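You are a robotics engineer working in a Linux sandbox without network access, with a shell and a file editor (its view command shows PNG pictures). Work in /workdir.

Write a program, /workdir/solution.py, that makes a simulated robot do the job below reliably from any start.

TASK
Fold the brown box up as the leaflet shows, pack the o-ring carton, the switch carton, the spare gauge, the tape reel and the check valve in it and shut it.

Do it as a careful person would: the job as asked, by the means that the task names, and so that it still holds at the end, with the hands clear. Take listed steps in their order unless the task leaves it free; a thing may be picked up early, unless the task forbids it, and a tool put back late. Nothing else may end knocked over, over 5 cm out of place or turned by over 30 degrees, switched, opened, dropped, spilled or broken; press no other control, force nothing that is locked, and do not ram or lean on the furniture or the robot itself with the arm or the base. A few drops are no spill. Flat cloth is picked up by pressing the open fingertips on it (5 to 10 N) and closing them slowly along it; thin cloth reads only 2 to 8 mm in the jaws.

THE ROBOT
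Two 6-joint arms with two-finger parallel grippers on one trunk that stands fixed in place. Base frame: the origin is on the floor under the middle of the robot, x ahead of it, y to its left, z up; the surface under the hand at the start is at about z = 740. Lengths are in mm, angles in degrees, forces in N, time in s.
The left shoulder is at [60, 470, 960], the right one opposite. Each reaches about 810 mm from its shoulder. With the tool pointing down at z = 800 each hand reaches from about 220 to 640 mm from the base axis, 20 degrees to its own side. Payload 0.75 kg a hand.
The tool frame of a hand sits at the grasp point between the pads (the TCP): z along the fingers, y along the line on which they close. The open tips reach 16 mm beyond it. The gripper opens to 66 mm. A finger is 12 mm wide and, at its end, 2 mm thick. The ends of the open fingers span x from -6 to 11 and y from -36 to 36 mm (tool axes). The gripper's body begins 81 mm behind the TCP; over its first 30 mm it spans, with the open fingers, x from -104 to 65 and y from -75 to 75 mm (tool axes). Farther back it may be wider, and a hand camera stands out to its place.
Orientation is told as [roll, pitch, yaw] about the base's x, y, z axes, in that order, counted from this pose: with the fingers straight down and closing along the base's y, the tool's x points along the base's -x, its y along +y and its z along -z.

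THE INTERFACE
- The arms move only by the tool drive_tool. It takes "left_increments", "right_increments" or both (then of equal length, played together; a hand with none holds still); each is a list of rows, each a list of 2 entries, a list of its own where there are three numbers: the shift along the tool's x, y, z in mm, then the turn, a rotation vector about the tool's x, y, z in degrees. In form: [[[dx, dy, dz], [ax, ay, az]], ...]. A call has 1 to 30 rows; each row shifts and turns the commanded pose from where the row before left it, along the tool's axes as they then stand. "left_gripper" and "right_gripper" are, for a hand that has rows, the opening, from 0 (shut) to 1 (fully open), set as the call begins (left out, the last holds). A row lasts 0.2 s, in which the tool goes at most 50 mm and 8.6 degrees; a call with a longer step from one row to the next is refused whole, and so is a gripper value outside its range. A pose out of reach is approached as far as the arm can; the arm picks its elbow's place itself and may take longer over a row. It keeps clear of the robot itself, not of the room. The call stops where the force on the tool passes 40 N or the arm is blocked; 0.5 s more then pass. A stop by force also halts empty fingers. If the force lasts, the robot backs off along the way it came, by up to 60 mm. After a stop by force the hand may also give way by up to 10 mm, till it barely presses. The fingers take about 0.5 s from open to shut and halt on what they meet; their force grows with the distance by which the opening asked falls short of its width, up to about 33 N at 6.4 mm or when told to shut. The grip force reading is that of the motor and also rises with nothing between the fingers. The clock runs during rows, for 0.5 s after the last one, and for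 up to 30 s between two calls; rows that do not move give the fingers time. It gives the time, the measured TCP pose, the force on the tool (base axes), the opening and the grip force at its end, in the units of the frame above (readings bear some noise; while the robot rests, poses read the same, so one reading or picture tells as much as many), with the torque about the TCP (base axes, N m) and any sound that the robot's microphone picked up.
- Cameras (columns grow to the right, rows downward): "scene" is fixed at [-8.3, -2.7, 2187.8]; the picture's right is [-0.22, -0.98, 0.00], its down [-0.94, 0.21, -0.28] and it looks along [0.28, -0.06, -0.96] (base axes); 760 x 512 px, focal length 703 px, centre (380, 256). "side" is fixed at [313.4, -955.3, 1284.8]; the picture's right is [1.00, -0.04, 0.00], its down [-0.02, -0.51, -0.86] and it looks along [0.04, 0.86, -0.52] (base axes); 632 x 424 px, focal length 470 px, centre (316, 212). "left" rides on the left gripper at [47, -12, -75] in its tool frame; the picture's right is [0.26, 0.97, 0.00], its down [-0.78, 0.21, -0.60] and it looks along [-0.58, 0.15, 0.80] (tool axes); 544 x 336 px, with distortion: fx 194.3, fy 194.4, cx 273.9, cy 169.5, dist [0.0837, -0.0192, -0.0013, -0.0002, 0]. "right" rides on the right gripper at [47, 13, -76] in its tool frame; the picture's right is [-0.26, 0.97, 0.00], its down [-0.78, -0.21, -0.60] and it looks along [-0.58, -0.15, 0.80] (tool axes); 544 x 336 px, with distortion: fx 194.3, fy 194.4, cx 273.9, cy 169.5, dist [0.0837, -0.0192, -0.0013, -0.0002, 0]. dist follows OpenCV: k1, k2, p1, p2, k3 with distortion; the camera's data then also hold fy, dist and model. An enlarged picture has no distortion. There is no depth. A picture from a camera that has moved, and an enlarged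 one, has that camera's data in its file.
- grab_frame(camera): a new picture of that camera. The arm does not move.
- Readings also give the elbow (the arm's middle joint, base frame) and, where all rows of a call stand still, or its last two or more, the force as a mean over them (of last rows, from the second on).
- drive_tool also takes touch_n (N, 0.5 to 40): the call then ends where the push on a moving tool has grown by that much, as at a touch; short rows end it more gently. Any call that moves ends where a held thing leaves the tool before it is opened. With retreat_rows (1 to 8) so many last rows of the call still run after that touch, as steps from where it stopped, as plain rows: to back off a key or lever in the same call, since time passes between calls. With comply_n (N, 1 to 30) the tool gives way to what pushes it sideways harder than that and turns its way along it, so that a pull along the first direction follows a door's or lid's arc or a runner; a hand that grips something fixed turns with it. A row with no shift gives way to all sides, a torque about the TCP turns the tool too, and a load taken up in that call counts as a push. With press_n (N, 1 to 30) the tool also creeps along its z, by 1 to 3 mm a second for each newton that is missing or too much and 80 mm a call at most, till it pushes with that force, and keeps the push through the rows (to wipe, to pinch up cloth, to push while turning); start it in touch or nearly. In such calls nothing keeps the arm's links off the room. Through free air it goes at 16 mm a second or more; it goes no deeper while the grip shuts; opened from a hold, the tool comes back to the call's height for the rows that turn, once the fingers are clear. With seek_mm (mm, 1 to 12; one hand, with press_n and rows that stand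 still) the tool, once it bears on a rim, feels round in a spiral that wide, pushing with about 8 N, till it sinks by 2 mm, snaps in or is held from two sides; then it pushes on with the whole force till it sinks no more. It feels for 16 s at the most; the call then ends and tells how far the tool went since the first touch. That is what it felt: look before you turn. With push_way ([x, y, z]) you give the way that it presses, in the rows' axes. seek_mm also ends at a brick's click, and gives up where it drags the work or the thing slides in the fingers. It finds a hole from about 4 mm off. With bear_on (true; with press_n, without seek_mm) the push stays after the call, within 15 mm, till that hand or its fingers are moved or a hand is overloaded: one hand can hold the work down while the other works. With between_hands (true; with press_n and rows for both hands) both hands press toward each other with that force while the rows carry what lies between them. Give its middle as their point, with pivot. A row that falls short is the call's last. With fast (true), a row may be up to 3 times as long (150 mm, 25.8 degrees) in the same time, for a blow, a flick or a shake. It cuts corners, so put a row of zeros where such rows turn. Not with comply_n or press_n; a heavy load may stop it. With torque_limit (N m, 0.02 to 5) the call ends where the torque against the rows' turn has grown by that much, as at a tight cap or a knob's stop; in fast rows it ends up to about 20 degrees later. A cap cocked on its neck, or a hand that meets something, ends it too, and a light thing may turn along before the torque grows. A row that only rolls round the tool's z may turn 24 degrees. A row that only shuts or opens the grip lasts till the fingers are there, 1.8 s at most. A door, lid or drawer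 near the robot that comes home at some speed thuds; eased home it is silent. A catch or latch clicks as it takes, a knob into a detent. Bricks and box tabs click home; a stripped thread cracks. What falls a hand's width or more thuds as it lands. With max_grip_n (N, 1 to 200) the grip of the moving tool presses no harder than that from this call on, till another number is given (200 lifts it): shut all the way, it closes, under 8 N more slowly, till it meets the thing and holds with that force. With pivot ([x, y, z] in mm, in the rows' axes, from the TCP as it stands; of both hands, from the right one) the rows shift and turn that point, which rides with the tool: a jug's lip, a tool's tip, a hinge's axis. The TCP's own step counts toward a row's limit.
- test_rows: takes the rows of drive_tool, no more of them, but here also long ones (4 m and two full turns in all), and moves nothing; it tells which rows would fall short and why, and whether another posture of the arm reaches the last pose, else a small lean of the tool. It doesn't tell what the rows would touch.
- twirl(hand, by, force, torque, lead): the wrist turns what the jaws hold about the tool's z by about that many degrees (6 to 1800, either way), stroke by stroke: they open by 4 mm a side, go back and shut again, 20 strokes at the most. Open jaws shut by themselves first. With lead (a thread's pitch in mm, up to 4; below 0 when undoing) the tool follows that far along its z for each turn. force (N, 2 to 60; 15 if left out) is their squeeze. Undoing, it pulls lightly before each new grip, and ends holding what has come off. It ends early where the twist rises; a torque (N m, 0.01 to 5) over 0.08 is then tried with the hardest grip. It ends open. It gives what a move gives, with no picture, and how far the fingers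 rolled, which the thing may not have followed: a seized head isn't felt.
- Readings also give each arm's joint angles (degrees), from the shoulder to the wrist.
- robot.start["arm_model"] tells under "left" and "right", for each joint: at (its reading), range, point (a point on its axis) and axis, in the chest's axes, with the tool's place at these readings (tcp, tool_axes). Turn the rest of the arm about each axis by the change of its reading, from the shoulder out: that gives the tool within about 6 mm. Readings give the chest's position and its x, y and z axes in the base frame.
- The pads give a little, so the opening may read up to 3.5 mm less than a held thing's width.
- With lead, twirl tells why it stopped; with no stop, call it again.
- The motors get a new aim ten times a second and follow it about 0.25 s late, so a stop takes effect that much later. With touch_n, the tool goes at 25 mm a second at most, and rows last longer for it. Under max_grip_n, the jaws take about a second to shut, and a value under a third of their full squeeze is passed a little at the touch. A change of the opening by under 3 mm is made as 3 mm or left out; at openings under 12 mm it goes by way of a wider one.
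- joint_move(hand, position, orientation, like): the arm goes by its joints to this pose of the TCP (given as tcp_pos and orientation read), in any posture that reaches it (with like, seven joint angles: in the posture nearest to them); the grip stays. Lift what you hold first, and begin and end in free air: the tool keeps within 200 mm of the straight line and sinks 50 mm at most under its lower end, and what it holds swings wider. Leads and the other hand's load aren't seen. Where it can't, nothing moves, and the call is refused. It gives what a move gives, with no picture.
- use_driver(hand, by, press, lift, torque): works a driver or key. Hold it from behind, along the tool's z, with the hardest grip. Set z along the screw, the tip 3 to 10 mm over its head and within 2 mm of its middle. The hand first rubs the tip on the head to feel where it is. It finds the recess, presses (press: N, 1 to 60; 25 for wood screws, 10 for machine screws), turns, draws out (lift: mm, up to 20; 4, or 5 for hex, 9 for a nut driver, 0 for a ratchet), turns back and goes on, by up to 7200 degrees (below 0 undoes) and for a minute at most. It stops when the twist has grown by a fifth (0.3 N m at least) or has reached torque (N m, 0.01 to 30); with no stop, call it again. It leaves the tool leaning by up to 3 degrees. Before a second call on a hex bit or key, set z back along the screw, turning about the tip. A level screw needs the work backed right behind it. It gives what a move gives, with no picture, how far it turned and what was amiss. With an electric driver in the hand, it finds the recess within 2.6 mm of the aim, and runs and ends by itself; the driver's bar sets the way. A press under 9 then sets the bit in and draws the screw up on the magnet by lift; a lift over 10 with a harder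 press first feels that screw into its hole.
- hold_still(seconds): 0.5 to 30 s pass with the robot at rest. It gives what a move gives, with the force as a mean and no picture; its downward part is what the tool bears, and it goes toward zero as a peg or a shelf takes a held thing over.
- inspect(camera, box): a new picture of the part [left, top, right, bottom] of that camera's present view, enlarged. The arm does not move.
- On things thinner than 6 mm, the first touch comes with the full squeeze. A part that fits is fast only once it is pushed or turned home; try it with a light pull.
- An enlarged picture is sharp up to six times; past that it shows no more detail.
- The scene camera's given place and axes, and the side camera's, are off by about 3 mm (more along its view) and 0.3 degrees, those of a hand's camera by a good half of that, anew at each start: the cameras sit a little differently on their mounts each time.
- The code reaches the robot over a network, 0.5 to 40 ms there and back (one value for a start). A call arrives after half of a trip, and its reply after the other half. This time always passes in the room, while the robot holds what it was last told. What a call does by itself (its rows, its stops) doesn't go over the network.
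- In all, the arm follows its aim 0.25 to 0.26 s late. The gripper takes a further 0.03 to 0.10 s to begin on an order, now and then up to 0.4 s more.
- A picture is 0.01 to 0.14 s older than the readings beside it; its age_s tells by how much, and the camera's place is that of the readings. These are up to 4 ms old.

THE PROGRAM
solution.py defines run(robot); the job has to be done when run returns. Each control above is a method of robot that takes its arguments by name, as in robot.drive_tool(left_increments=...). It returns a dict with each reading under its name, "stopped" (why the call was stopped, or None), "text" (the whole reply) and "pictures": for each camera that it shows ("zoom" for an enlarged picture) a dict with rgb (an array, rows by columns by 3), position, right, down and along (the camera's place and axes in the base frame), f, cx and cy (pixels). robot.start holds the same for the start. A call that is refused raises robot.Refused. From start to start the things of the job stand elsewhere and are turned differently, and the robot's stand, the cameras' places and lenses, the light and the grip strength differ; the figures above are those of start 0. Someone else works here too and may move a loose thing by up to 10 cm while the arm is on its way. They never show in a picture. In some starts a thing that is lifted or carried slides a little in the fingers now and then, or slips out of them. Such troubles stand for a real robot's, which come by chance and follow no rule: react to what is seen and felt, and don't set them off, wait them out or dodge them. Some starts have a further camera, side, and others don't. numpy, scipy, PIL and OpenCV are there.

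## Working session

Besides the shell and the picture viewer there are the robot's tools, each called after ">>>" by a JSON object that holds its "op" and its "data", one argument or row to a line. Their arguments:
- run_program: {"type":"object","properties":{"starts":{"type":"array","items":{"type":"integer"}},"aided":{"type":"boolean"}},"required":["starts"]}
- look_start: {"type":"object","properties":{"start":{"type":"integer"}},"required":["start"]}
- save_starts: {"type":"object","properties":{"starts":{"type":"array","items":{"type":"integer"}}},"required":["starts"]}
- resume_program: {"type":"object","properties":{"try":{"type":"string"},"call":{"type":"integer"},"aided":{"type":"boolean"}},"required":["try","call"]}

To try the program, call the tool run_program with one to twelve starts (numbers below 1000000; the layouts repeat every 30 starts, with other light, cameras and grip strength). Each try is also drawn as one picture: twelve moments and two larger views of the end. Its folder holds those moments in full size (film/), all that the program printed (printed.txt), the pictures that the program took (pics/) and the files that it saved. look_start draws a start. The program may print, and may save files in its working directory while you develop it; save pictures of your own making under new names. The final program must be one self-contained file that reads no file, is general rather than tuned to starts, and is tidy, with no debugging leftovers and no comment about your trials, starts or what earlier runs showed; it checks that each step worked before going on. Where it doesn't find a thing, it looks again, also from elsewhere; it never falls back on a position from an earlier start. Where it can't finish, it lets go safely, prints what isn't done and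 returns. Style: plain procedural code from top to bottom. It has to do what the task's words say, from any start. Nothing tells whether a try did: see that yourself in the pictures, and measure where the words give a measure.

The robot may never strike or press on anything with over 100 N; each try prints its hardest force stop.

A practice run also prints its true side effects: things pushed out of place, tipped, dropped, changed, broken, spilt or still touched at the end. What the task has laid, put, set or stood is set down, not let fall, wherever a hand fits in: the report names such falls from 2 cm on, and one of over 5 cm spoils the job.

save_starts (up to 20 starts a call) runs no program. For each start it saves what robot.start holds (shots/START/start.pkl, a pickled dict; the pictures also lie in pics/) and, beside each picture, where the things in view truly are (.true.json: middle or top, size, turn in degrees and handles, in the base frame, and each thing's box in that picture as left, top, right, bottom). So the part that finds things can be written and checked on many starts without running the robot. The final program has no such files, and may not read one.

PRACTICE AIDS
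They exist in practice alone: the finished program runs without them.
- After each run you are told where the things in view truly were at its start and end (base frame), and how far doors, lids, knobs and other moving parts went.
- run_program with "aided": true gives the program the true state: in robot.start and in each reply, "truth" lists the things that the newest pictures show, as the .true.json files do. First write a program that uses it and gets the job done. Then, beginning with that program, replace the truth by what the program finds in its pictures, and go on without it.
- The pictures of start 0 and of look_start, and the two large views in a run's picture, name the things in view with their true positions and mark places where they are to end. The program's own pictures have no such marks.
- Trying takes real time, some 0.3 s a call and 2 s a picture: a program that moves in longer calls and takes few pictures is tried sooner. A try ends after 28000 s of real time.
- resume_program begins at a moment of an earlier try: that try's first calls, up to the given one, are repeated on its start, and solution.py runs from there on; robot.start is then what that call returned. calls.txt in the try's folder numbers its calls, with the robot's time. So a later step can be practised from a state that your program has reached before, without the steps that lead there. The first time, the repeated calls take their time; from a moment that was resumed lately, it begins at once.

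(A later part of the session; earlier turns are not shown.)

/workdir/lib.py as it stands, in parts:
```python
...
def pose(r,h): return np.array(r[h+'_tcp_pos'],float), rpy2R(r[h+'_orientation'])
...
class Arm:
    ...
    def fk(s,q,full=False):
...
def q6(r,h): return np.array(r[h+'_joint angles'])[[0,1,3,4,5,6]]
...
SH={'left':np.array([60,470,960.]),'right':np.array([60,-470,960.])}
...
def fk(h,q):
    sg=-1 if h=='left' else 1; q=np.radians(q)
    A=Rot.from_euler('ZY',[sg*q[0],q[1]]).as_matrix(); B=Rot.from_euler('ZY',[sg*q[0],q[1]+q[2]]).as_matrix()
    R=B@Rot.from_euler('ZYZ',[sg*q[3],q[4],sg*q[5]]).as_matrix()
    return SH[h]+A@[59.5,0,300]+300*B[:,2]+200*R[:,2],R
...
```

```bash
cd /workdir; cat > idfit.py <<'E'
exec(open('lib.py').read())
import sys,glob
np.set_printoptions(precision=2)
from scipy.optimize import least_squares
def jac(h,q):
    p,R=fk(h,q); J=np.zeros((6,6))
    for j in range(6):
        e=np.zeros(6); e[j]=0.01; p2,R2=fk(h,q+e); J[:3,j]=(p2-p)/1000/np.radians(.01); J[3:,j]=Rot.from_matrix(R2@R.T).as_rotvec()/np.radians(.01)
    return J
def feat(h,q):
    a=np.radians(q); zt=-np.sin(a[1]+a[2])*0
    hz=np.sin(a[1]+a[2])*np.cos(a[4])+np.cos(a[1]+a[2])*np.sin(a[4])*np.cos(a[3])
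    return np.array([np.sin(a[1]),np.cos(a[1]),np.sin(a[1]+a[2]),hz,1])
D=[]
for f in glob.glob('runs/01[23]*/id.pkl'):
  log=pickle.load(open(f,'rb'))
  for h in SH:
    C=np.array([c[h] for c,r in log]); Q=np.array([q6(r,h) for c,r in log]); D.append((h,C,Q,np.array([feat(h,q) for q in Q])))
for j in (1,2):
    def sim(x):
        o=[]
        for h,C,Q,F in D:
            G=F@x[:5]; pl=x[5]+x[6]*np.abs(G)
            o.append((np.clip(Q[:-1,j],(C[:,j]+G-pl)[1:],(C[:,j]+G+pl)[1:])-Q[1:,j]))
        return np.concatenate(o)
    s=least_squares(sim,[0,0,0,0,1,.5,0.0],loss='soft_l1',f_scale=.1); print(j,s.x,np.std(s.fun),np.median(abs(s.fun)))
for j in (0,3,4,5):
  for hh in SH:
    E=np.concatenate([(Q-C)[1:,j] for h,C,Q,F in D if h==hh]); M=np.concatenate([np.diff(C[:,j]) for h,C,Q,F in D if h==hh])
    print(j,hh,'fwd %.2f %.2f'%(E[M>1].mean(),E[M>1].std()),'back %.2f %.2f'%(E[M<-1].mean(),E[M<-1].std()))
log=pickle.load(open(glob.glob('runs/013*/con.pkl')[0],'rb'))
for h in ['right']:
  for c,r in log: print(q6(r,h)-c[h],jac(h,q6(r,h)).T@np.r_[r[h+'_mean force'],r[h+'_moment']],r[h+'_mean force'],r[h+'_tcp_pos'])
E
python3 idfit.py
```

```text
1 [ 1.09  0.04  1.65  0.13 -0.84  0.26  0.39] 0.13262613439867357 0.06394040506125798
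2 [ 0.25  1.31 -0.05 -0.03 -0.61  0.57 -0.2 ] 0.1994813291872196 0.09999999999999432
0 left fwd -0.15 0.12 back 0.28 0.11
0 right fwd -0.27 0.14 back 0.23 0.12
3 left fwd -0.24 0.20 back 0.09 0.19
3 right fwd -0.16 0.25 back 0.11 0.23
4 left fwd -0.07 0.24 back 0.16 0.25
4 right fwd -0.07 0.21 back 0.18 0.25
5 left fwd -0.22 0.23 back 0.37 0.20
5 right fwd -0.29 0.29 back 0.29 0.26
[-0.43  1.8  -0.12  0.06  0.27 -0.25] [-0.02  0.06 -1.04  0.   -0.7  -0.03] [3.8, -1.05, -1.4] [554.1, -589.6, 784.7]
[-0.33  0.34 -0.05 -0.16  0.35  0.07] [-0.01 -0.66 -0.35 -0.03 -0.02 -0.03] [0.06, -0.1, 1.34] [557.1, -590.5, 767.0]
[-0.33 -0.09 -0.05 -0.16  0.79  0.1 ] [-0.35 -3.94 -0.64  0.03  0.91 -0.06] [-4.55, 0.18, 10.11] [557.3, -590.5, 758.8]
[-0.33 -1.32  0.11 -0.15  1.55 -0.38] [-0.41 -8.88 -1.32  0.14  2.15 -0.21] [-10.54, 1.01, 23.02] [558.1, -590.2, 758.6]
[-0.43 -2.32  0.11 -0.02  2.75 -0.89] [ -0.95 -12.97  -1.49  -0.2    2.83  -0.14] [-18.45, 2.2, 33.06] [557.8, -590.4, 759.1]
[-0.35 -2.07 -0.48  0.15  2.18 -0.38] [-0.04 -1.93 -2.66  0.21 -1.2   0.1 ] [5.71, -1.3, 1.48] [556.9, -590.9, 759.9]
[-0.17 -2.05 -0.62  0.02  2.39 -0.16] [ 0.07 -1.62 -2.68  0.21 -1.26  0.09] [6.38, -1.24, 0.7] [551.3, -589.8, 759.7]
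[-1.3  -2.15 -0.48 -0.23  2.41 -0.52] [-1.   -1.81 -2.68 -0.13 -1.21  0.03] [5.48, -3.34, 1.28] [548.2, -587.7, 760.0]
[-2.14 -2.19 -0.43 -0.46  2.47 -0.63] [-2.02 -2.41 -2.67 -0.51 -1.02 -0.05] [3.96, -5.2, 3.03] [546.8, -583.0, 760.1]
[ 0.03 -2.85  0.58 -0.28  2.59  0.04] [0.28 0.24 1.21 0.05 0.69 0.02] [-3.58, 1.5, 0.97] [545.9, -586.7, 760.9]
[-0.06 -2.79  0.56 -0.21  2.58 -0.04] [ 0.25  0.18  1.21  0.01  0.74 -0.02] [-3.68, 1.55, 1.18] [545.7, -610.9, 760.7]
[-0.63 -2.92  0.91 -0.02  2.35 -0.69] [-0.02  0.25  1.36 -0.05  0.81 -0.03] [-4.33, 0.96, 1.19] [555.6, -592.0, 760.6]
[-0.63 -1.    0.08 -0.04  2.77 -0.55] [-0.07  1.07  0.69 -0.02  0.1  -0.02] [-0.43, -0.07, -2.06] [551.9, -591.1, 807.3]
```

```bash
cd /workdir; python3 - <<'E'
src=open('idfit.py').read().split("for j in (1,2):")[0]
exec(src)
for j,cols in ((1,[0,2,4]),(1,[0,2,3]),(2,[2,3,4]),(2,[2,3]),(2,[0,2,3,4])):
    def sim(x):
        o=[]
        for h,C,Q,F in D:
            G=F[:,cols]@x[2:]; pl=x[0]+x[1]*np.abs(G)
            o.append((np.clip(Q[:-1,j],(C[:,j]+G-pl)[1:],(C[:,j]+G+pl)[1:])-Q[1:,j]))
        return o
    s=least_squares(lambda x:np.concatenate(sim(x)),[.5,0.0]+[0.3]*len(cols),loss='soft_l1',f_scale=.1); print(j,cols,s.x,np.std(s.fun),np.array([o.mean() for o in sim(s.x)]),np.array([o.std() for o in sim(s.x)]))
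for h,C,Q,F in D[-2:]:
    print(h)
    for i in range(0,60,4): print(C[i],(C[i]-C[i-1])[1:3],(Q[i]-C[i]))
E
```

```text
1 [0, 2, 4] [ 0.26  0.39  1.07  1.7  -0.81] 0.13371092393678152 [-0.05  0.02 -0.04  0.02 -0.05  0.11] [0.1  0.08 0.09 0.08 0.16 0.16]
1 [0, 2, 3] [0.28 0.38 1.03 0.8  0.1 ] 0.1369008614956329 [-0.06  0.05 -0.05  0.05 -0.09  0.1 ] [0.1  0.09 0.09 0.09 0.15 0.14]
2 [2, 3, 4] [-0.03  0.84 -0.4  -0.07  0.95] 0.20678775537988536 [ 0.11 -0.05  0.13 -0.03 -0.08  0.01] [0.18 0.13 0.21 0.15 0.23 0.21]
2 [2, 3] [ 1.03 -0.97  0.64 -0.01] 0.2148759890252955 [ 0.11 -0.11  0.13 -0.09 -0.03  0.03] [0.18 0.14 0.22 0.16 0.23 0.22]
2 [0, 2, 3, 4] [ 0.23  0.4  -0.2  -0.56 -0.08  1.17] 0.20351995147407384 [ 0.08 -0.05  0.1  -0.02 -0.07  0.02] [0.17 0.13 0.21 0.15 0.25 0.21]
left
[ 10.56  14.64 110.15 -62.73  21.39  57.  ] [ 30.91 -14.75] [-0.36  1.66  0.15  0.03  0.11 -0.2 ]
[-2.4  28.59 70.83 -3.36 79.16 44.3 ] [ 11.24 -38.9 ] [ 0.3   0.41  1.17 -0.04 -0.16  0.2 ]
[-2.63 35.42 71.05 -1.   66.23 54.84] [5.79 2.91] [ 0.03  0.58  0.25  0.2   0.17 -0.34]
[  6.51  12.79 103.35  17.55  53.02 -20.75] [-21.8   34.07] [-0.31  1.71  0.05 -0.25  0.08  0.35]
[ 6.76 39.34 55.32  8.81 72.9  -7.86] [ 27.78 -46.25] [ 0.24  0.46  1.48  0.19 -0.4  -0.24]
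[-20.52  12.07  91.03  -1.08  68.35  12.61] [-26.39  37.52] [ 0.32  1.73  0.27 -0.02  0.05 -0.31]
[ 18.07  47.28  51.07  21.23  67.24 -22.48] [ 35.24 -36.66] [ 0.13  0.22  2.13 -0.13 -0.64  0.28]
[ 26.3   24.81  72.07 -31.09  65.04  70.92] [-24.64  22.05] [-0.4   1.89  0.43  0.59 -0.04 -0.52]
[-21.31  15.19  78.36  -0.84  67.98  -5.93] [-8.16  2.89] [ 0.21  1.91  0.24 -0.06  0.12  0.43]
[ 18.82  20.93  79.6  -19.43  46.62  34.66] [10.56  5.54] [-0.22  0.87  0.    0.33  0.28 -0.26]
[-29.8   13.63  92.38  30.1   48.13 -74.37] [-11.26  10.92] [ 0.3   1.97  0.22 -0.4  -0.13  0.57]
[ 15.76  28.21  84.55 -23.41  58.85  52.06] [ 15.06 -10.26] [-0.16  0.59  1.15  0.31 -0.65 -0.26]
[ 12.74   2.48 105.49  -4.06  80.33  23.81] [-27.03  20.74] [ 0.46  1.32  0.41 -0.04 -0.53  0.49]
[ 20.6    8.94 106.87  -2.19  68.27   6.02] [ 7.21 -2.03] [-0.1   0.76  0.63 -0.11  0.33  0.48]
[  3.23  37.03  56.9   13.93  56.26 -48.51] [ 28.11 -52.  ] [ 0.37  0.87  0.7  -0.13  0.34  0.31]
right
[-22.52  42.26  45.33  24.26  76.85 -70.05] [  2.89 -35.67] [ 0.12  0.64  0.87 -0.46  0.25  0.15]
[ -0.83   9.21 120.49  -5.63  39.    24.18] [-29.27  70.64] [-0.37  1.29  0.31  0.43 -0.2  -0.78]
[ 13.06 -12.8  109.02   4.28  81.82 -48.64] [-23.14 -11.79] [-0.56  1.    1.08  0.02  0.08 -0.16]
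[ 10.9   28.91  79.26  10.84  68.53 -53.42] [ 39.1  -29.56] [ 0.2   0.59  0.64 -0.24  0.27  0.12]
[-20.06   9.05 120.35  11.32  42.02 -29.  ] [-17.69  39.4 ] [ 0.06  1.15 -0.05  0.18  0.48 -0.4 ]
[14.02 30.   79.88  9.76 62.   -2.95] [ 20.63 -36.4 ] [-0.42  0.3   1.22  0.04 -0.2  -0.25]
[ 11.42  35.33  57.48 -36.12  57.6   44.35] [  4.42 -23.63] [ 0.28  0.27  1.22  0.62  0.1  -0.45]
[-17.57  32.94  82.95 -15.25  58.33  24.92] [-1.32 26.62] [0.17 1.66 0.05 0.05 0.27 0.08]
[-22.43  51.05  44.2   -6.35  88.46 -34.52] [ 23.49 -33.61] [ 0.23  0.45  1.   -0.05  0.04  0.32]
[ 14.82  22.44  96.31  13.33  33.44 -60.  ] [-27.13  49.14] [-0.12  1.66  0.09 -0.83  0.36  0.9 ]
[ -7.81  22.22  90.93   0.31  65.67 -19.64] [ 1.45 -5.32] [ 0.11  0.28  0.97 -0.01  0.13 -0.36]
[  8.76  -7.46 104.77  -0.93  83.53 -39.37] [-30.72   9.86] [-0.56  0.96  0.23  0.03 -0.03  0.17]
[ 26.35 -29.72 142.62 -19.91  34.05  33.2 ] [-19.05  35.33] [ 0.25  0.62  0.08 -0.49  0.65  0.7 ]
[  4.36 -11.05 121.37  -5.34  52.93 -18.17] [ 19.52 -19.93] [ 0.14 -0.15  1.23 -0.06 -0.13 -0.03]
[ -7.92   7.82  94.06 -21.78  68.72  23.44] [ 16.03 -31.  ] [ 0.42  0.08  1.34  0.08  0.08 -0.24]
```

```bash
cd /workdir; python3 - <<'E'
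src=open('idfit.py').read().split("D=[]")[0]
exec(src)
D=[]
for f in sorted(glob.glob('runs/01[23]*/id.pkl')):
  log=pickle.load(open(f,'rb'))
  for h in SH:
    C=np.array([c[h] for c,r in log]); Q=np.array([ik(h,*pose(r,h))[0] for c,r in log]); D.append((h,C,Q,np.array([feat(h,q) for q in Q]),np.array([jac(h,q)[:3]*1000*np.pi/180 for q in Q])))
def sim(x):
    o=[]
    for h,C,Q,F,J in D:
        G=np.zeros_like(C); G[:,1]=x[0]*F[:,0]+x[1]*F[:,2]+x[2]*F[:,3]+x[3]; G[:,2]=x[4]*F[:,2]+x[5]*F[:,3]+x[6]; G[:,4]=x[7]*F[:,3]
        pl=np.tile(x[8:14],(len(C),1)); pl[:,1]+=x[14]*G[:,1]; pl[:,2]+=x[15]*G[:,2]
        q=Q[0]; e=[]
        for i in range(1,len(C)):
            q=np.clip(q,C[i]+G[i]-pl[i],C[i]+G[i]+pl[i]); e.append(J[i]@(Q[i]-q))
        o.append(np.array(e))
    return o
x0=np.array([1,.8,.1,0,.6,.05,0,0,.23,.27,.2,.15,.12,.28,.39,.39])
s=least_squares(lambda x:np.r_[np.concatenate(sim(x)).ravel(),(x-x0)*5],x0,loss='soft_l1',f_scale=1); print(s.x)
for o in sim(s.x): print(o.mean(0),o.std(0),abs(o).max(0))
E
```

```text
[ 0.87  0.95  0.15 -0.12  0.37  0.16  0.25  0.05  0.24  0.25  0.72  0.09  0.06  0.28  0.38 -0.52]
[ 0.45 -0.56 -0.11] [0.99 0.82 1.53] [2.76 2.27 4.23]
[-0.21 -0.35  0.25] [0.74 0.76 0.84] [2.49 1.9  2.56]
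[ 0.17 -0.53 -0.36] [0.87 0.69 1.08] [2.67 2.27 3.34]
[-0.35 -0.41 -0.06] [0.58 0.58 0.62] [1.78 1.98 1.85]
[ 0.1  -0.59 -0.9 ] [0.85 0.79 1.2 ] [4.8  2.58 6.08]
[-0.06 -0.17  1.32] [0.75 1.13 1.4 ] [2.58 4.04 7.36]
```

```bash
cd /workdir
cat > core.py <<'E'
from types import SimpleNamespace

import cv2
import numpy as np
from scipy.optimize import least_squares
from scipy.spatial.transform import Rotation

HANDS = ("left", "right")
SHOULDER = {"left": np.array([60.0, 470.0, 960.0]), "right": np.array([60.0, -470.0, 960.0])}
SENSE = {"left": -1.0, "right": 1.0}
DOWN = np.diag([-1.0, 1.0, -1.0])
TIP = np.array([2.5, 0.0, 16.0])
UP = np.array([0.0, 0.0, 1.0])
STIFFNESS = np.array([43.0, 265.0, 227.0, 10.4, 37.0, 10.4])
TABLE = 740.0

S = SimpleNamespace()


class Trouble(Exception):
    """A step that cannot be finished."""


def unit(v):
    v = np.asarray(v, float)
    return v / np.linalg.norm(v)


def turn(axis, degrees):
    return cv2.Rodrigues(np.asarray(axis, float) * np.radians(degrees))[0]


def rot_y(a):
    c, s = np.cos(a), np.sin(a)
    return np.array([[c, 0, s], [0, 1, 0], [-s, 0, c]])


def rot_z(a):
    c, s = np.cos(a), np.sin(a)
    return np.array([[c, -s, 0], [s, c, 0], [0, 0, 1]])


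def rotvec(R):
    return Rotation.from_matrix(R).as_rotvec()


def wrap(degrees):
    return (degrees + 180.0) % 360.0 - 180.0


def frame(z, y):
    """Tool axes with the fingers along z, closing as nearly as may be along y."""
    z = unit(z)
    y = np.asarray(y, float)
    y = unit(y - (y @ z) * z)
    return np.column_stack([np.cross(y, z), y, z])


def lean(azimuth, tilt, roll=0.0):
    """Tool axes with the fingers leaning from straight down toward an azimuth."""
    a, t, r = np.radians([azimuth, tilt, roll])
    return rot_z(a) @ rot_y(-t) @ DOWN @ rot_z(r)


def forward(hand, q):
    """Fingertip pose, and the elbow's and wrist's places, at these joint angles."""
    a = np.radians(q)
    waist = rot_z(SENSE[hand] * a[0])
    fore = waist @ rot_y(a[1] + a[2])
    R = fore @ rot_z(SENSE[hand] * a[3]) @ rot_y(a[4]) @ rot_z(SENSE[hand] * a[5])
    elbow = SHOULDER[hand] + waist @ rot_y(a[1]) @ [59.5, 0.0, 300.0]
    wrist = elbow + 300.0 * fore[:, 2]
    return wrist + 200.0 * R[:, 2] + R @ TIP, R, elbow, wrist


def inverse(hand, p, R):
    """Joint angles for a fingertip pose, elbow up; also the shoulder-to-wrist span."""
    w = p - R @ TIP - 200.0 * R[:, 2] - SHOULDER[hand]
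    azimuth, span = np.arctan2(w[1], w[0]), np.linalg.norm(w)
    upper, kink = np.hypot(300.0, 59.5), np.arctan2(59.5, 300.0)
    bend = np.arccos(np.clip((span**2 - upper**2 - 300.0**2) / (600.0 * upper), -1, 1))
    lift = np.arctan2(np.hypot(w[0], w[1]), w[2]) - kink
    lift -= np.arctan2(300.0 * np.sin(bend), upper + 300.0 * np.cos(bend))
    M = (rot_z(azimuth) @ rot_y(lift + bend + kink)).T @ R
    s = SENSE[hand]
    q = [s * azimuth, lift, bend + kink, s * np.arctan2(M[1, 2], M[0, 2]),
         np.arccos(np.clip(M[2, 2], -1, 1)), s * np.arctan2(M[2, 1], -M[2, 0])]
    return np.degrees(q), span


def sag_and_play(q):
    """How far each joint rests from its aim under gravity, and its friction's dead band."""
    a = np.radians(q)
    fore = np.sin(a[1] + a[2])
    hand = fore * np.cos(a[4]) + np.cos(a[1] + a[2]) * np.sin(a[4]) * np.cos(a[3])
    lift = 0.87 * np.sin(a[1]) + 0.95 * fore + 0.15 * hand - 0.12
    sag = np.array([0, lift, 0.37 * fore + 0.16 * hand + 0.25, 0, 0, 0])
    return sag, np.array([0.24, 0.25 + 0.38 * lift, 0.4, 0.09, 0.06, 0.28])


def give(hand, q, force):
    """The joints' deflection (degrees) at which the fingertip pushes with this force."""
    p = forward(hand, q)[0]
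    levers = np.array([forward(hand, q + 0.01 * e)[0] - p for e in np.eye(6)])
    return np.degrees(levers @ force / np.radians(0.01) / 1000.0 / STIFFNESS)


def read_joints(hand):
    R = Rotation.from_euler("xyz", S.reply[hand + "_orientation"], degrees=True).as_matrix() @ DOWN
    return inverse(hand, np.array(S.reply[hand + "_tcp_pos"]) + R @ TIP, R)[0]


def true_pose(hand, q):
    return forward(hand, q)[:2]


def joints_for(hand, p, R):
    return inverse(hand, p, R)[0]


def where(hand):
    """Where the fingertips are now."""
    return true_pose(hand, read_joints(hand))


def take_over(hand, command):
    """Start steering a hand whose commanded joint angles are known."""
    q = read_joints(hand)
    S.arm[hand] = SimpleNamespace(command=forward(hand, command)[:2], wish=q, way=np.zeros(6),
                                  trim=np.zeros(6), goal=true_pose(hand, q), push=np.zeros(3))


def begin(robot):
    S.robot, S.reply, S.arm = robot, robot.start, {}
    for hand in HANDS:
        p, R = forward(hand, read_joints(hand))[:2]
        S.reply = robot.joint_move(hand=hand, position=(p - R @ TIP + 15 * UP).tolist(),
                                   orientation=Rotation.from_matrix(R @ DOWN).as_euler("xyz", degrees=True).tolist())
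        take_over(hand, inverse(hand, p + 15 * UP, R)[0])


def line(start, end, pace):
    """Poses, one for each row, on the straight way between two poses."""
    spin = rotvec(end[1] @ start[1].T)
    n = int(np.ceil(max(1, np.linalg.norm(end[0] - start[0]) / pace,
                        np.degrees(np.linalg.norm(spin)) / min(6.0, 0.6 * pace + 1.0))))
    return [(start[0] + (end[0] - start[0]) * k / n, cv2.Rodrigues(spin * k / n)[0] @ start[1])
            for k in range(1, n + 1)]


def route(hand, points, pace=25.0):
    """Poses from the hand's present goal through places or poses."""
    poses = [S.arm[hand].goal]
    for point in points:
        pose = point if isinstance(point, tuple) else (point, poses[-1][1])
        poses += line(poses[-1], (np.asarray(pose[0], float), pose[1]), pace)
    return poses[1:]


def rows_for(hand, pose, push):
    """The rows that bring the hand to its next pose, allowing for sag and friction."""
    arm = S.arm[hand]
    q = joints_for(hand, *pose)
    wish = q + give(hand, q, push) if push.any() else q
    arm.way = np.clip(arm.way + (wish - arm.wish) / 0.05, -1, 1)
    sag, play = sag_and_play(q)
    p, R = forward(hand, wish - sag + play * arm.way + arm.trim)[:2]
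    p0, R0 = arm.command
    arm.command, arm.wish, arm.goal, arm.push = (p, R), wish, pose, push
    return [(R0.T @ (p - R @ TIP - p0 + R0 @ TIP)).tolist(), np.degrees(rotvec(R0.T @ R)).tolist()]


def drive(paths, grips=None, pushes=None, wait=2, **options):
    """Play poses for one hand or both; a push (N, base axes) is built up along the way."""
    count = max(len(path) for path in paths.values())
    rows = {}
    for hand, path in paths.items():
        first = S.arm[hand].push
        last = np.asarray((pushes or {}).get(hand, first), float)
        path = list(path) or [S.arm[hand].goal]
        rows[hand] = [rows_for(hand, path[min(k, len(path) - 1)], first + (last - first) * min(1, (k + 1) / 3, ) if count > 2 else last)
                      for k in range(max(count, 1))] + [[[0, 0, 0], [0, 0, 0]]] * wait
    for k in range(0, max(count, 1) + wait, 30):
        call = {hand + "_increments": rows[hand][k:k + 30] for hand in rows}
        call.update({hand + "_gripper": opening / 66.0 for hand, opening in (grips or {}).items()})
        S.reply = S.robot.drive_tool(**call, **options)
        heard(S.reply)
        if S.reply["stopped"] or "out of reach" in S.reply["text"]:
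            raise Trouble(S.reply["text"][-300:])


def heard(reply):
    pass


def move(hand, *points, pace=25.0, grip=None, push=None, wait=2):
    drive({hand: route(hand, points, pace)}, None if grip is None else {hand: grip},
          None if push is None else {hand: push}, wait)


def swing(hand, pose, pace=5.0):
    """Poses on the way that the joints take to a pose."""
    a, b = joints_for(hand, *S.arm[hand].goal), joints_for(hand, *pose)
    n = int(np.ceil(max(1, np.max(np.abs(b - a) / np.array([0.6, 0.6, 0.8, 1, 0.8, 1])) / pace)))
    poses = [true_pose(hand, a + (b - a) * k / n) for k in range(1, n)] + [pose]
    return route(hand, poses, 36.0)


def settle(hand, within=0.8, tries=2):
    """In free air, take up what the hand still lacks of its goal."""
    arm = S.arm[hand]
    for _ in range(tries):
        if np.linalg.norm(where(hand)[0] - arm.goal[0]) < within:
            return
        q = read_joints(hand)
        arm.trim += arm.wish - q
        arm.wish = q
        drive({hand: [arm.goal]})
E
cat > dev.py <<'E'
import pickle
np.set_printoptions(precision=1,suppress=True,linewidth=170)
TR={}
def heard(r):
    for t in r.get('truth',[]): TR[t['name']]=t
    for l in r['text'].split('\n'):
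        if not l.startswith(('time_s','left_','right_','chest','left joints allow','right joints allow','taken')) and 'times;' not in l: print('  !!',l)
SHORT={'right side':'RS','left side':'LS','right front ear':'RFE','left front ear':'LFE','right back ear':'RBE','left back ear':'LBE','front wall':'FW','wall top':'WT','inner wall':'IW','back wall':'BW','lid':'LID','lid flap':'FL','right lid wing':'RW','left lid wing':'LW'}
def angles(): return ' '.join('%s=%.0f'%(SHORT[n[10:]],t['now']) for n,t in TR.items() if 'now' in t and abs(t['now'])>0.5)
def show(h,tag=''):
    p,R=where(h); b=TR.get('brown box',{})
    print(tag,h[0],p,'d',p-S.arm[h].goal[0],'F',np.array(S.reply.get(h+'_mean force',S.reply[h+'_contact_force'])),'w',S.reply[h+'_gripper_width'],'|',angles(),b.get('centre'),b.get('yaw'),b.get('tilt'))
def proj(pic,P):
    D=np.asarray(P,float)-np.asarray(pic['position']); z=D@pic['along']
    return pic['cx']+pic['f']*(D@pic['right'])/z,pic['cy']+pic['f']*(D@pic['down'])/z
CAMS={}
def zoom(cam,P,half):
    if cam not in CAMS: CAMS[cam]=S.robot.start['pictures'].get(cam) or S.robot.grab_frame(camera=cam)['pictures'][cam]
    pic=CAMS[cam]; P=np.array(P,float); u,v=proj(pic,P); w=pic['f']*half/np.linalg.norm(P-pic['position']); H,W=pic['rgb'].shape[:2]
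    r=S.robot.inspect(camera=cam,box=[int(max(0,u-w)),int(max(0,v-w*.67)),int(min(W,u+w)),int(min(H,v+w*.67))]); heard(r)
    return r['pictures']['zoom']
def touch(h,depth=14):
    g=S.arm[h].goal; move(h,g[0]-[0,0,depth],pace=4); z=where(h)[0][2]; show(h,'touch'); return z
E
cat > solution.py <<'E'
for f in ('core','dev'): exec(open(f'/workdir/{f}.py').read())
def run(robot):
    begin(robot); L,Rt='left','right'
    RL=lean(-55,30); PL=np.array([490,50,748.])
    drive({L:swing(L,(PL+[0,0,50],RL))},{L:0}); show(L); move(L,PL+[0,0,10]); show(L); settle(L); show(L); move(L,PL,pace=4); move(L,PL,PL,PL,push=[0,0,-20]); show(L)
    R=frame([0.25,0.35,-1],[-1,0,0]); P=np.array([292,10,740.])-33*R[:,1]
    drive({Rt:swing(Rt,(P+[10,0,60],R))},{Rt:66}); move(Rt,P+[0,0,10]); show(Rt); settle(Rt); show(Rt)
    z=touch(Rt); P[2]=z
    def st(d,push=None):
        move(Rt,S.arm[Rt].goal[0]+d,pace=3,push=push); zoom('side',[340,0,770.],110); show(Rt,str(d))
    move(Rt,P-[0,0,0.5],pace=2); show(Rt)
    st([10,0,0]);st([5,0,0],push=[4,0,0]);st([0,0,4]);st([0,0,4]);st([0,0,8]);st([0,0,8]);st([10,0,8],push=[0,0,0]);st([15,0,0]);st([-30,0,0])
    st([45,0,0]);st([15,0,0]);st([-50,0,0])
    robot.hold_still(seconds=20); st([0,0,0])
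E
```

```text
(no output)
```

>>> {"op": "run_program", "data": {
  "starts": [11],
  "aided": true
}}

```text
start 11: the program ran to its end; ended at 71 s after 40 calls; force stops 0; side effects: spares box is still touched; picture: runs/014_start11/film.png
truly, at the start (base frame, mm): brown box middle [451.0, 29.0, 741.0], turned 180.0 degrees; o-ring carton middle [356.0, 317.0, 750.0], turned 5.0 degrees; brown box inside top [451.0, 27.0, 743.0], turned 180.0 degrees; switch carton middle [476.0, -413.0, 750.0], turned 175.0 degrees; spare gauge middle [365.0, -374.0, 751.0], turned -156.0 degrees; tape reel middle [500.0, 465.0, 748.0], turned 98.0 degrees; check valve middle [576.0, -376.0, 750.0], turned -162.0 degrees; brown box right front ear middle [324.0, 142.0, 741.0], turned to -0.0 degrees (shut 90.0, open 0.0); brown box right side middle [323.0, 29.0, 741.0], turned to 0.0 degrees (shut 90.0, open 0.0); brown box front wall middle [452.0, 142.0, 741.0], turned to -0.0 degrees (shut 90.0, open 0.0); brown box right back ear middle [323.0, -83.0, 741.0], turned to 0.0 degrees (shut 90.0, open 0.0); brown box right lid wing middle [333.0, -195.0, 741.0], turned to 0.0 degrees (shut 90.0, open 0.0); brown box wall top middle [452.0, 172.0, 741.0], turned to -0.0 degrees (shut 90.0, open 0.0); brown box inner wall middle [452.0, 201.0, 741.0], turned to -0.0 degrees (shut 90.0, open 0.0); brown box back wall middle [451.0, -85.0, 741.0], turned to -0.0 degrees (shut 90.0, open 0.0); brown box lid middle [450.0, -193.0, 741.0], turned to 0.0 degrees (shut 90.0, open 0.0)
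truly, at the end (base frame, mm): brown box middle [452.0, 32.0, 741.0], turned -178.0 degrees; o-ring carton middle [356.0, 317.0, 750.0], turned 5.0 degrees; brown box inside top [452.0, 31.0, 743.0], turned -178.0 degrees; switch carton middle [476.0, -413.0, 750.0], turned 175.0 degrees; spare gauge middle [365.0, -374.0, 751.0], turned -156.0 degrees; tape reel middle [500.0, 465.0, 748.0], turned 98.0 degrees; check valve middle [576.0, -376.0, 750.0], turned -162.0 degrees; brown box right side middle [323.0, 29.0, 741.0], turned to 0.0 degrees (shut 90.0, open 0.0); brown box front wall middle [448.0, 146.0, 742.0], turned to 0.1 degrees (shut 90.0, open 0.0); brown box left side middle [580.0, 36.0, 742.0], turned to 0.2 degrees (shut 90.0, open 0.0); brown box right back ear middle [327.0, -84.0, 742.0], turned to 0.0 degrees (shut 90.0, open 0.0); brown box wall top middle [447.0, 175.0, 742.0], turned to -0.0 degrees (shut 90.0, open 0.0); brown box left front ear middle [576.0, 149.0, 742.0], turned to 0.1 degrees (shut 90.0, open 0.0); brown box back wall middle [455.0, -81.0, 741.0], turned to 0.0 degrees (shut 90.0, open 0.0); brown box right front ear middle [320.0, 141.0, 742.0], turned to 0.0 degrees (shut 90.0, open 0.0); brown box inner wall middle [447.0, 205.0, 742.0], turned to -0.0 degrees (shut 90.0, open 0.0)
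truly, parts that move: brown box right front ear turns from 90 (shut) to 0 (open) degrees: -0 at the start, -0 to -0 on the way, 0 at the end; brown box right side turns from 90 (shut) to 0 (open) degrees: 0 at the start, 0 to 9.4 on the way, 0 at the end; brown box front wall turns from 90 (shut) to 0 (open) degrees: -0 at the start, -0 to 0.1 on the way, 0.1 at the end; brown box right back ear turns from 90 (shut) to 0 (open) degrees: 0 at the start, 0 to 0 on the way, 0 at the end; brown box right lid wing turns from 90 (shut) to 0 (open) degrees: 0 at the start, 0 to 0 on the way, 0 at the end; brown box wall top turns from 90 (shut) to 0 (open) degrees: -0 at the start, -0 to -0 on the way, -0 at the end; brown box inner wall turns from 90 (shut) to 0 (open) degrees: -0 at the start, -0 to -0 on the way, -0 at the end; brown box back wall turns from 90 (shut) to 0 (open) degrees: -0 at the start, -0 to -0 on the way, 0 at the end
 l [491.8  50.8 799.3] d [1.8 0.8 1.3] F [-0.2 -0.3  1. ] w 0.0 |  [451.0, 29.0, 741.0] 180.0 0
 l [491.1  50.9 757.1] d [ 1.1  0.9 -0.9] F [-1.6  1.1  1.2] w 0.0 |  [451.0, 29.0, 741.0] 180.0 0
 l [491.1  49.3 759.6] d [ 1.1 -0.7  1.6] F [-1.9  2.   0.9] w 0.0 |  [451.0, 29.0, 741.0] 180.0 0
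 l [488.5  50.9 747.6] d [-1.5  0.9 -0.4] F [ 5.5 -5.9 18.9] w 0.0 |  [450.0, 30.0, 741.0] 180.0 0
 r [324.5   8.2 758.3] d [0.4 0.7 1.1] F [0.6 0.8 1.4] w 65.9 |  [450.0, 30.0, 741.0] 180.0 0
 r [324.1   7.3 757.2] d [-0.  -0.2  0. ] F [0.9 0.5 1.5] w 65.9 |  [450.0, 30.0, 741.0] 180.0 0
touch r [323.1   5.6 747.3] d [-1.1 -1.9  4.2] F [ -5.1 -11.   12.9] w 65.9 |  [450.0, 31.0, 741.0] 180.0 0
 r [323.7   7.8 748.8] d [-0.4  0.3  1.9] F [ 0.2 -0.2 -1. ] w 65.9 |  [450.0, 31.0, 741.0] 180.0 0
[10, 0, 0] r [326.2   9.7 747.3] d [-8.   2.2  0.5] F [-4.9 -5.8  4.4] w 65.9 |  [450.0, 31.0, 741.0] 180.0 0
[5, 0, 0] r [329.   10.5 747.9] d [-10.1   3.    1. ] F [-15.1  -7.    6.8] w 65.9 |  [450.0, 31.0, 741.0] 180.0 0
[0, 0, 4] r [329.2  10.4 748. ] d [-9.9  2.9 -2.9] F [-10.9  -0.3  -2.3] w 65.9 |  [450.0, 31.0, 741.0] 180.0 0
[0, 0, 4] r [329.1  10.1 749.5] d [-10.    2.6  -5.4] F [-9.4  2.6 -3. ] w 65.9 | RS=2 [450.0, 31.0, 741.0] -180.0 0
[0, 0, 8] r [331.    8.2 756.5] d [-8.1  0.7 -6.4] F [-8.5  3.3 -4.1] w 65.9 | RS=9 [451.0, 32.0, 741.0] -179.0 0
[0, 0, 8] r [367.9  -9.6 771.1] d [ 28.8 -17.1   0.3] F [-2.2  0.3 -3. ] w 65.9 |  [452.0, 32.0, 741.0] -178.0 0
[10, 0, 8] r [348.2   7.  778.5] d [-1.  -0.5 -0.4] F [-0.6 -0.5 -1.8] w 65.9 |  [452.0, 32.0, 741.0] -178.0 0
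[15, 0, 0] r [363.7   6.7 778.2] d [-0.4 -0.8 -0.7] F [-2.9 -3.5  0.9] w 65.9 |  [452.0, 32.0, 741.0] -178.0 0
[-30, 0, 0] r [334.3   7.7 777.4] d [ 0.2  0.2 -1.5] F [ 2.4  3.9 -1.6] w 65.9 |  [452.0, 32.0, 741.0] -178.0 0
[45, 0, 0] r [379.1   6.8 777.2] d [ 0.  -0.7 -1.7] F [-2.9 -3.5  1.3] w 65.9 |  [452.0, 32.0, 741.0] -178.0 0
[15, 0, 0] r [395.1   7.  776.5] d [ 1.  -0.5 -2.4] F [-2.8 -3.6  0.6] w 65.9 |  [452.0, 32.0, 741.0] -178.0 0
[-50, 0, 0] r [346.    8.7 776.7] d [ 1.9  1.2 -2.2] F [ 2.9  4.1 -1.9] w 65.9 |  [452.0, 32.0, 741.0] -178.0 0
[0, 0, 0] r [344.5   8.8 779.2] d [0.4 1.3 0.3] F [ 1.1  1.4 -1.2] w 65.9 |  [452.0, 32.0, 741.0] -178.0 0
```

```bash
cd /workdir; python3 - <<'E'
s=open('core.py').read()
a=s.index('def line('); b=s.index('def heard(')
s=s[:a]+'''def line(start, end, pace):
    """Steps (place, axes, push), one for each row, on the straight way between two steps."""
    spin = rotvec(end[1] @ start[1].T)
    n = int(np.ceil(max(1, np.linalg.norm(end[0] - start[0]) / pace,
                        np.linalg.norm(end[2] - start[2]) / 2.5,
                        np.degrees(np.linalg.norm(spin)) / min(6.0, 0.6 * pace + 1.0))))
    return [(start[0] + (end[0] - start[0]) * k / n, cv2.Rodrigues(spin * k / n)[0] @ start[1],
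             start[2] + (end[2] - start[2]) * k / n) for k in range(1, n + 1)]


def route(hand, points, pace=25.0):
    """Steps from the hand's goal through points: (place, axes, push); None keeps what was."""
    steps = [S.arm[hand].goal]
    for point in points:
        point = (point + (None, None))[:3] if isinstance(point, tuple) else (point, None, None)
        end = tuple(old if new is None else np.asarray(new, float) for old, new in zip(steps[-1], point))
        steps += line(steps[-1], end, pace)
    return steps[1:]


def row_for(hand, step):
    """The row that brings the hand to its next step, allowing for sag and friction."""
    arm = S.arm[hand]
    q = joints_for(hand, step[0], step[1])
    wish = q + give(hand, q, step[2]) if step[2].any() else q
    arm.way = np.clip(arm.way + (wish - arm.wish) / 0.05, -1, 1)
    sag, play = sag_and_play(q)
    p, R = forward(hand, wish - sag + play * arm.way + arm.trim)[:2]
    p0, R0 = arm.command
    arm.command, arm.wish, arm.goal = (p, R), wish, step
    return [(R0.T @ (p - R @ TIP - p0 + R0 @ TIP)).tolist(), np.degrees(rotvec(R0.T @ R)).tolist()]


def drive(paths, grips=None, wait=2, **options):
    """Play steps for one hand or both; grips are openings in mm."""
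    count = max(len(path) for path in paths.values()) + wait
    rows = {hand: [row_for(hand, step) for step in path] + [[[0, 0, 0], [0, 0, 0]]] * (count - len(path))
            for hand, path in paths.items()}
    for k in range(0, count, 30):
        call = {hand + "_increments": rows[hand][k:k + 30] for hand in rows}
        call.update({hand + "_gripper": opening / 66.0 for hand, opening in (grips or {}).items()})
        S.reply = S.robot.drive_tool(**call, **options)
        heard(S.reply)
        if S.reply["stopped"] or "out of reach" in S.reply["text"]:
            raise Trouble(S.reply["text"][-300:])


'''+s[b:]
s=s.replace('''def move(hand, *points, pace=25.0, grip=None, push=None, wait=2):
    drive({hand: route(hand, points, pace)}, None if grip is None else {hand: grip},
          None if push is None else {hand: push}, wait)
''','''def move(hand, *points, pace=25.0, grip=None, wait=2):
    drive({hand: route(hand, points, pace)}, None if grip is None else {hand: grip}, wait)
''').replace("goal=true_pose(hand, q), push=np.zeros(3))","goal=(*true_pose(hand, q), np.zeros(3)))").replace("*S.arm[hand].goal), j","*S.arm[hand].goal[:2]), j")
open('core.py','w').write(s)
E
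cat > solution.py <<'E'
for f in ('core','dev'): exec(open(f'/workdir/{f}.py').read())
def run(robot):
    begin(robot); L,Rt='left','right'
    RL=lean(-55,30); PL=np.array([490,50,748.])
    drive({L:swing(L,(PL+[0,0,50],RL))},{L:0}); move(L,PL+[0,0,10],PL,(PL,None,[0,0,-25]),pace=8); show(L)
    R=frame([0.2,0.15,-1],[-1,0,0]); P=np.array([290,0,740.])-33*R[:,1]
    drive({Rt:swing(Rt,(P+[10,0,60],R))},{Rt:66}); move(Rt,P+[0,0,10]); settle(Rt); show(Rt)
    z=touch(Rt); P[2]=z
    def st(*pts,pace=3):
        move(Rt,*pts,pace=pace); zoom('side',[340,0,770.],110); show(Rt)
    st(P,(P+[8,0,0],None,[0,0,-1]),(P+[8,0,0],None,[8,0,-1]))
    E=where(Rt)[0]; E[2]=z; H=E+[53,0,0]
    def arc(a,F=10):
        d=np.array([-np.cos(np.radians(a)),0,np.sin(np.radians(a))]); return (H+53*d,None,-F*d+2*np.array([d[2],0,-d[0]])*min(1,a/8))
    st(*[arc(a) for a in range(0,41,4)],pace=5)
    st(arc(50,5),arc(55,0))
    zero=np.zeros(3)
    st((H+[-50,0,30],None,zero),pace=5)
    for x in (-12,0,10,20):
        st(H+[x,0,30],pace=5); st(H+[-35,0,30],pace=5)
    robot.hold_still(seconds=20); st(H+[-35,0,30])
E
```

```text
(no output)
```

>>> {"op": "run_program", "data": {
  "starts": [11],
  "aided": true
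}}

```text
start 11: the program crashed; ended at 23 s after 10 calls; force stops 1, the hardest at 40 N; side effects: spares box is still touched; picture: runs/015_start11/film.png
truly, at the start (base frame, mm): brown box middle [451.0, 29.0, 741.0], turned 180.0 degrees; o-ring carton middle [356.0, 317.0, 750.0], turned 5.0 degrees; brown box inside top [451.0, 27.0, 743.0], turned 180.0 degrees; switch carton middle [476.0, -413.0, 750.0], turned 175.0 degrees; spare gauge middle [365.0, -374.0, 751.0], turned -156.0 degrees; tape reel middle [500.0, 465.0, 748.0], turned 98.0 degrees; check valve middle [576.0, -376.0, 750.0], turned -162.0 degrees; brown box right front ear middle [324.0, 142.0, 741.0], turned to -0.0 degrees (shut 90.0, open 0.0); brown box right side middle [323.0, 29.0, 741.0], turned to 0.0 degrees (shut 90.0, open 0.0); brown box front wall middle [452.0, 142.0, 741.0], turned to -0.0 degrees (shut 90.0, open 0.0); brown box right back ear middle [323.0, -83.0, 741.0], turned to 0.0 degrees (shut 90.0, open 0.0); brown box right lid wing middle [333.0, -195.0, 741.0], turned to 0.0 degrees (shut 90.0, open 0.0); brown box wall top middle [452.0, 172.0, 741.0], turned to -0.0 degrees (shut 90.0, open 0.0); brown box inner wall middle [452.0, 201.0, 741.0], turned to -0.0 degrees (shut 90.0, open 0.0); brown box back wall middle [451.0, -85.0, 741.0], turned to -0.0 degrees (shut 90.0, open 0.0); brown box lid middle [450.0, -193.0, 741.0], turned to 0.0 degrees (shut 90.0, open 0.0)
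truly, at the end (base frame, mm): brown box middle [461.0, 35.0, 741.0], turned -177.0 degrees; o-ring carton middle [356.0, 317.0, 750.0], turned 5.0 degrees; brown box inside top [461.0, 33.0, 743.0], turned -177.0 degrees; switch carton middle [476.0, -413.0, 750.0], turned 175.0 degrees; spare gauge middle [365.0, -374.0, 751.0], turned -156.0 degrees; tape reel middle [500.0, 465.0, 748.0], turned 98.0 degrees; check valve middle [576.0, -376.0, 750.0], turned -162.0 degrees; brown box right side middle [333.0, 29.0, 742.0], turned to 0.1 degrees (shut 90.0, open 0.0); brown box right back ear middle [338.0, -83.0, 742.0], turned to 0.3 degrees (shut 90.0, open 0.0); brown box front wall middle [456.0, 148.0, 742.0], turned to 0.4 degrees (shut 90.0, open 0.0); brown box left side middle [589.0, 41.0, 742.0], turned to 0.3 degrees (shut 90.0, open 0.0); brown box wall top middle [454.0, 178.0, 742.0], turned to -0.0 degrees (shut 90.0, open 0.0); brown box left front ear middle [583.0, 153.0, 742.0], turned to 0.3 degrees (shut 90.0, open 0.0); brown box back wall middle [466.0, -78.0, 742.0], turned to 0.0 degrees (shut 90.0, open 0.0); brown box right front ear middle [328.0, 142.0, 742.0], turned to 0.2 degrees (shut 90.0, open 0.0); brown box inner wall middle [453.0, 207.0, 742.0], turned to -0.0 degrees (shut 90.0, open 0.0)
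truly, parts that move: brown box right front ear turns from 90 (shut) to 0 (open) degrees: -0 at the start, -0 to 0.2 on the way, 0.2 at the end; brown box right side turns from 90 (shut) to 0 (open) degrees: 0 at the start, 0 to 0.1 on the way, 0.1 at the end; brown box front wall turns from 90 (shut) to 0 (open) degrees: -0 at the start, -0 to 0.4 on the way, 0.4 at the end; brown box right back ear turns from 90 (shut) to 0 (open) degrees: 0 at the start, 0 to 0.3 on the way, 0.3 at the end; brown box right lid wing turns from 90 (shut) to 0 (open) degrees: 0 at the start, 0 to 0 on the way, 0 at the end; brown box wall top turns from 90 (shut) to 0 (open) degrees: -0 at the start, -0 to -0 on the way, -0 at the end; brown box inner wall turns from 90 (shut) to 0 (open) degrees: -0 at the start, -0 to -0 on the way, -0 at the end; brown box back wall turns from 90 (shut) to 0 (open) degrees: -0 at the start, -0 to -0 on the way, 0 at the end
 l [488.   53.4 747.4] d [-2.   3.4 -0.6] F [ 6.  -6.8 24.2] w 0.0 |  [450.0, 30.0, 741.0] 180.0 0
 r [321.3  -0.4 755.6] d [-1.1  0.5 -0.7] F [-0.7 -0.2 -1.7] w 65.9 |  [449.0, 31.0, 741.0] 180.0 0
touch r [321.9  -0.5 745.6] d [-0.5  0.4  3.3] F [-2.8 -4.4  4.8] w 65.9 |  [449.0, 31.0, 741.0] 180.0 0
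  !! stops so far: 1, the hardest at 40 N
  !! stopped in row 10 (left hand): the force on the tool passed its limit at 40 N (the readings are from after the stop); the commanded pose is now the measured one
Traceback (most recent call last):
  File "solution.py", line 11, in run
    st(P,(P+[8,0,0],None,[0,0,-1]),(P+[8,0,0],None,[8,0,-1]))
    ~~^^^^^^^^^^^^^^^^^^^^^^^^^^^^^^^^^^^^^^^^^^^^^^^^^^^^^^^
  File "solution.py", line 10, in st
    move(Rt,*pts,pace=pace); zoom('side',[340,0,770.],110); show(Rt)
    ~~~~^^^^^^^^^^^^^^^^^^^
  File "<string>", line 194, in move
  File "<string>", line 186, in drive
<run_path>.Trouble: .0]
chest position: [-0.0, 0.1, 960.1]
chest axes: [[1.0, 0.0, 0.0], [0.0, 1.0, 0.0], [0.0, 0.0, 1.0]]
stops so far: 1, the hardest at 40 N
stopped in row 10 (left hand): the force on the tool passed its limit at 40 N (the readings are from after the stop); the commanded pose is now the measured one
```

```bash
cd /workdir; cat > solution.py <<'E'
for f in ('core','dev'): exec(open(f'/workdir/{f}.py').read())
def run(robot):
    begin(robot); L,Rt='left','right'
    RL=lean(-55,30); PL=np.array([490,30,748.]); FZ=np.array([0,0,-15.])
    drive({L:swing(L,(PL+[0,0,50],RL))},{L:0}); move(L,PL+[0,0,10],PL,(PL,None,FZ),pace=8); show(L)
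    R=frame([0.2,0.15,-1],[-1,0,0]); P=np.array([290,0,740.])-33*R[:,1]
    drive({Rt:swing(Rt,(P+[10,0,60],R))},{Rt:66}); move(Rt,P+[0,0,10]); settle(Rt); show(Rt)
    z=touch(Rt); P[2]=z
    def st(*pts,pace=3):
        a=route(Rt,pts,pace); drive({Rt:a,L:[(PL,RL,FZ-0.9*s[2]*[1,1,0]) for s in a]}); zoom('side',[340,0,770.],110); show(Rt); show(L,'      ')
    st(P,(P+[8,0,0],None,[0,0,-1]),(P+[8,0,0],None,[7,0,-1]))
    E=where(Rt)[0]; E[2]=z; H=E+[53,0,0]
    def arc(a,F=9):
        d=np.array([-np.cos(np.radians(a)),0,np.sin(np.radians(a))]); return (H+53*d,None,-F*d+2*np.array([d[2],0,-d[0]])*min(1,a/8))
    st(*[arc(a) for a in range(0,41,4)],pace=5)
    st(arc(50,5),arc(55,0))
    zero=np.zeros(3)
    st((H+[-50,0,30],None,zero),pace=5)
    for x in (-12,0,10,20):
        st(H+[x,0,30],pace=5); st(H+[-35,0,30],pace=5)
    robot.hold_still(seconds=20); st(H+[-35,0,30])
E
```

```text
(no output)
```

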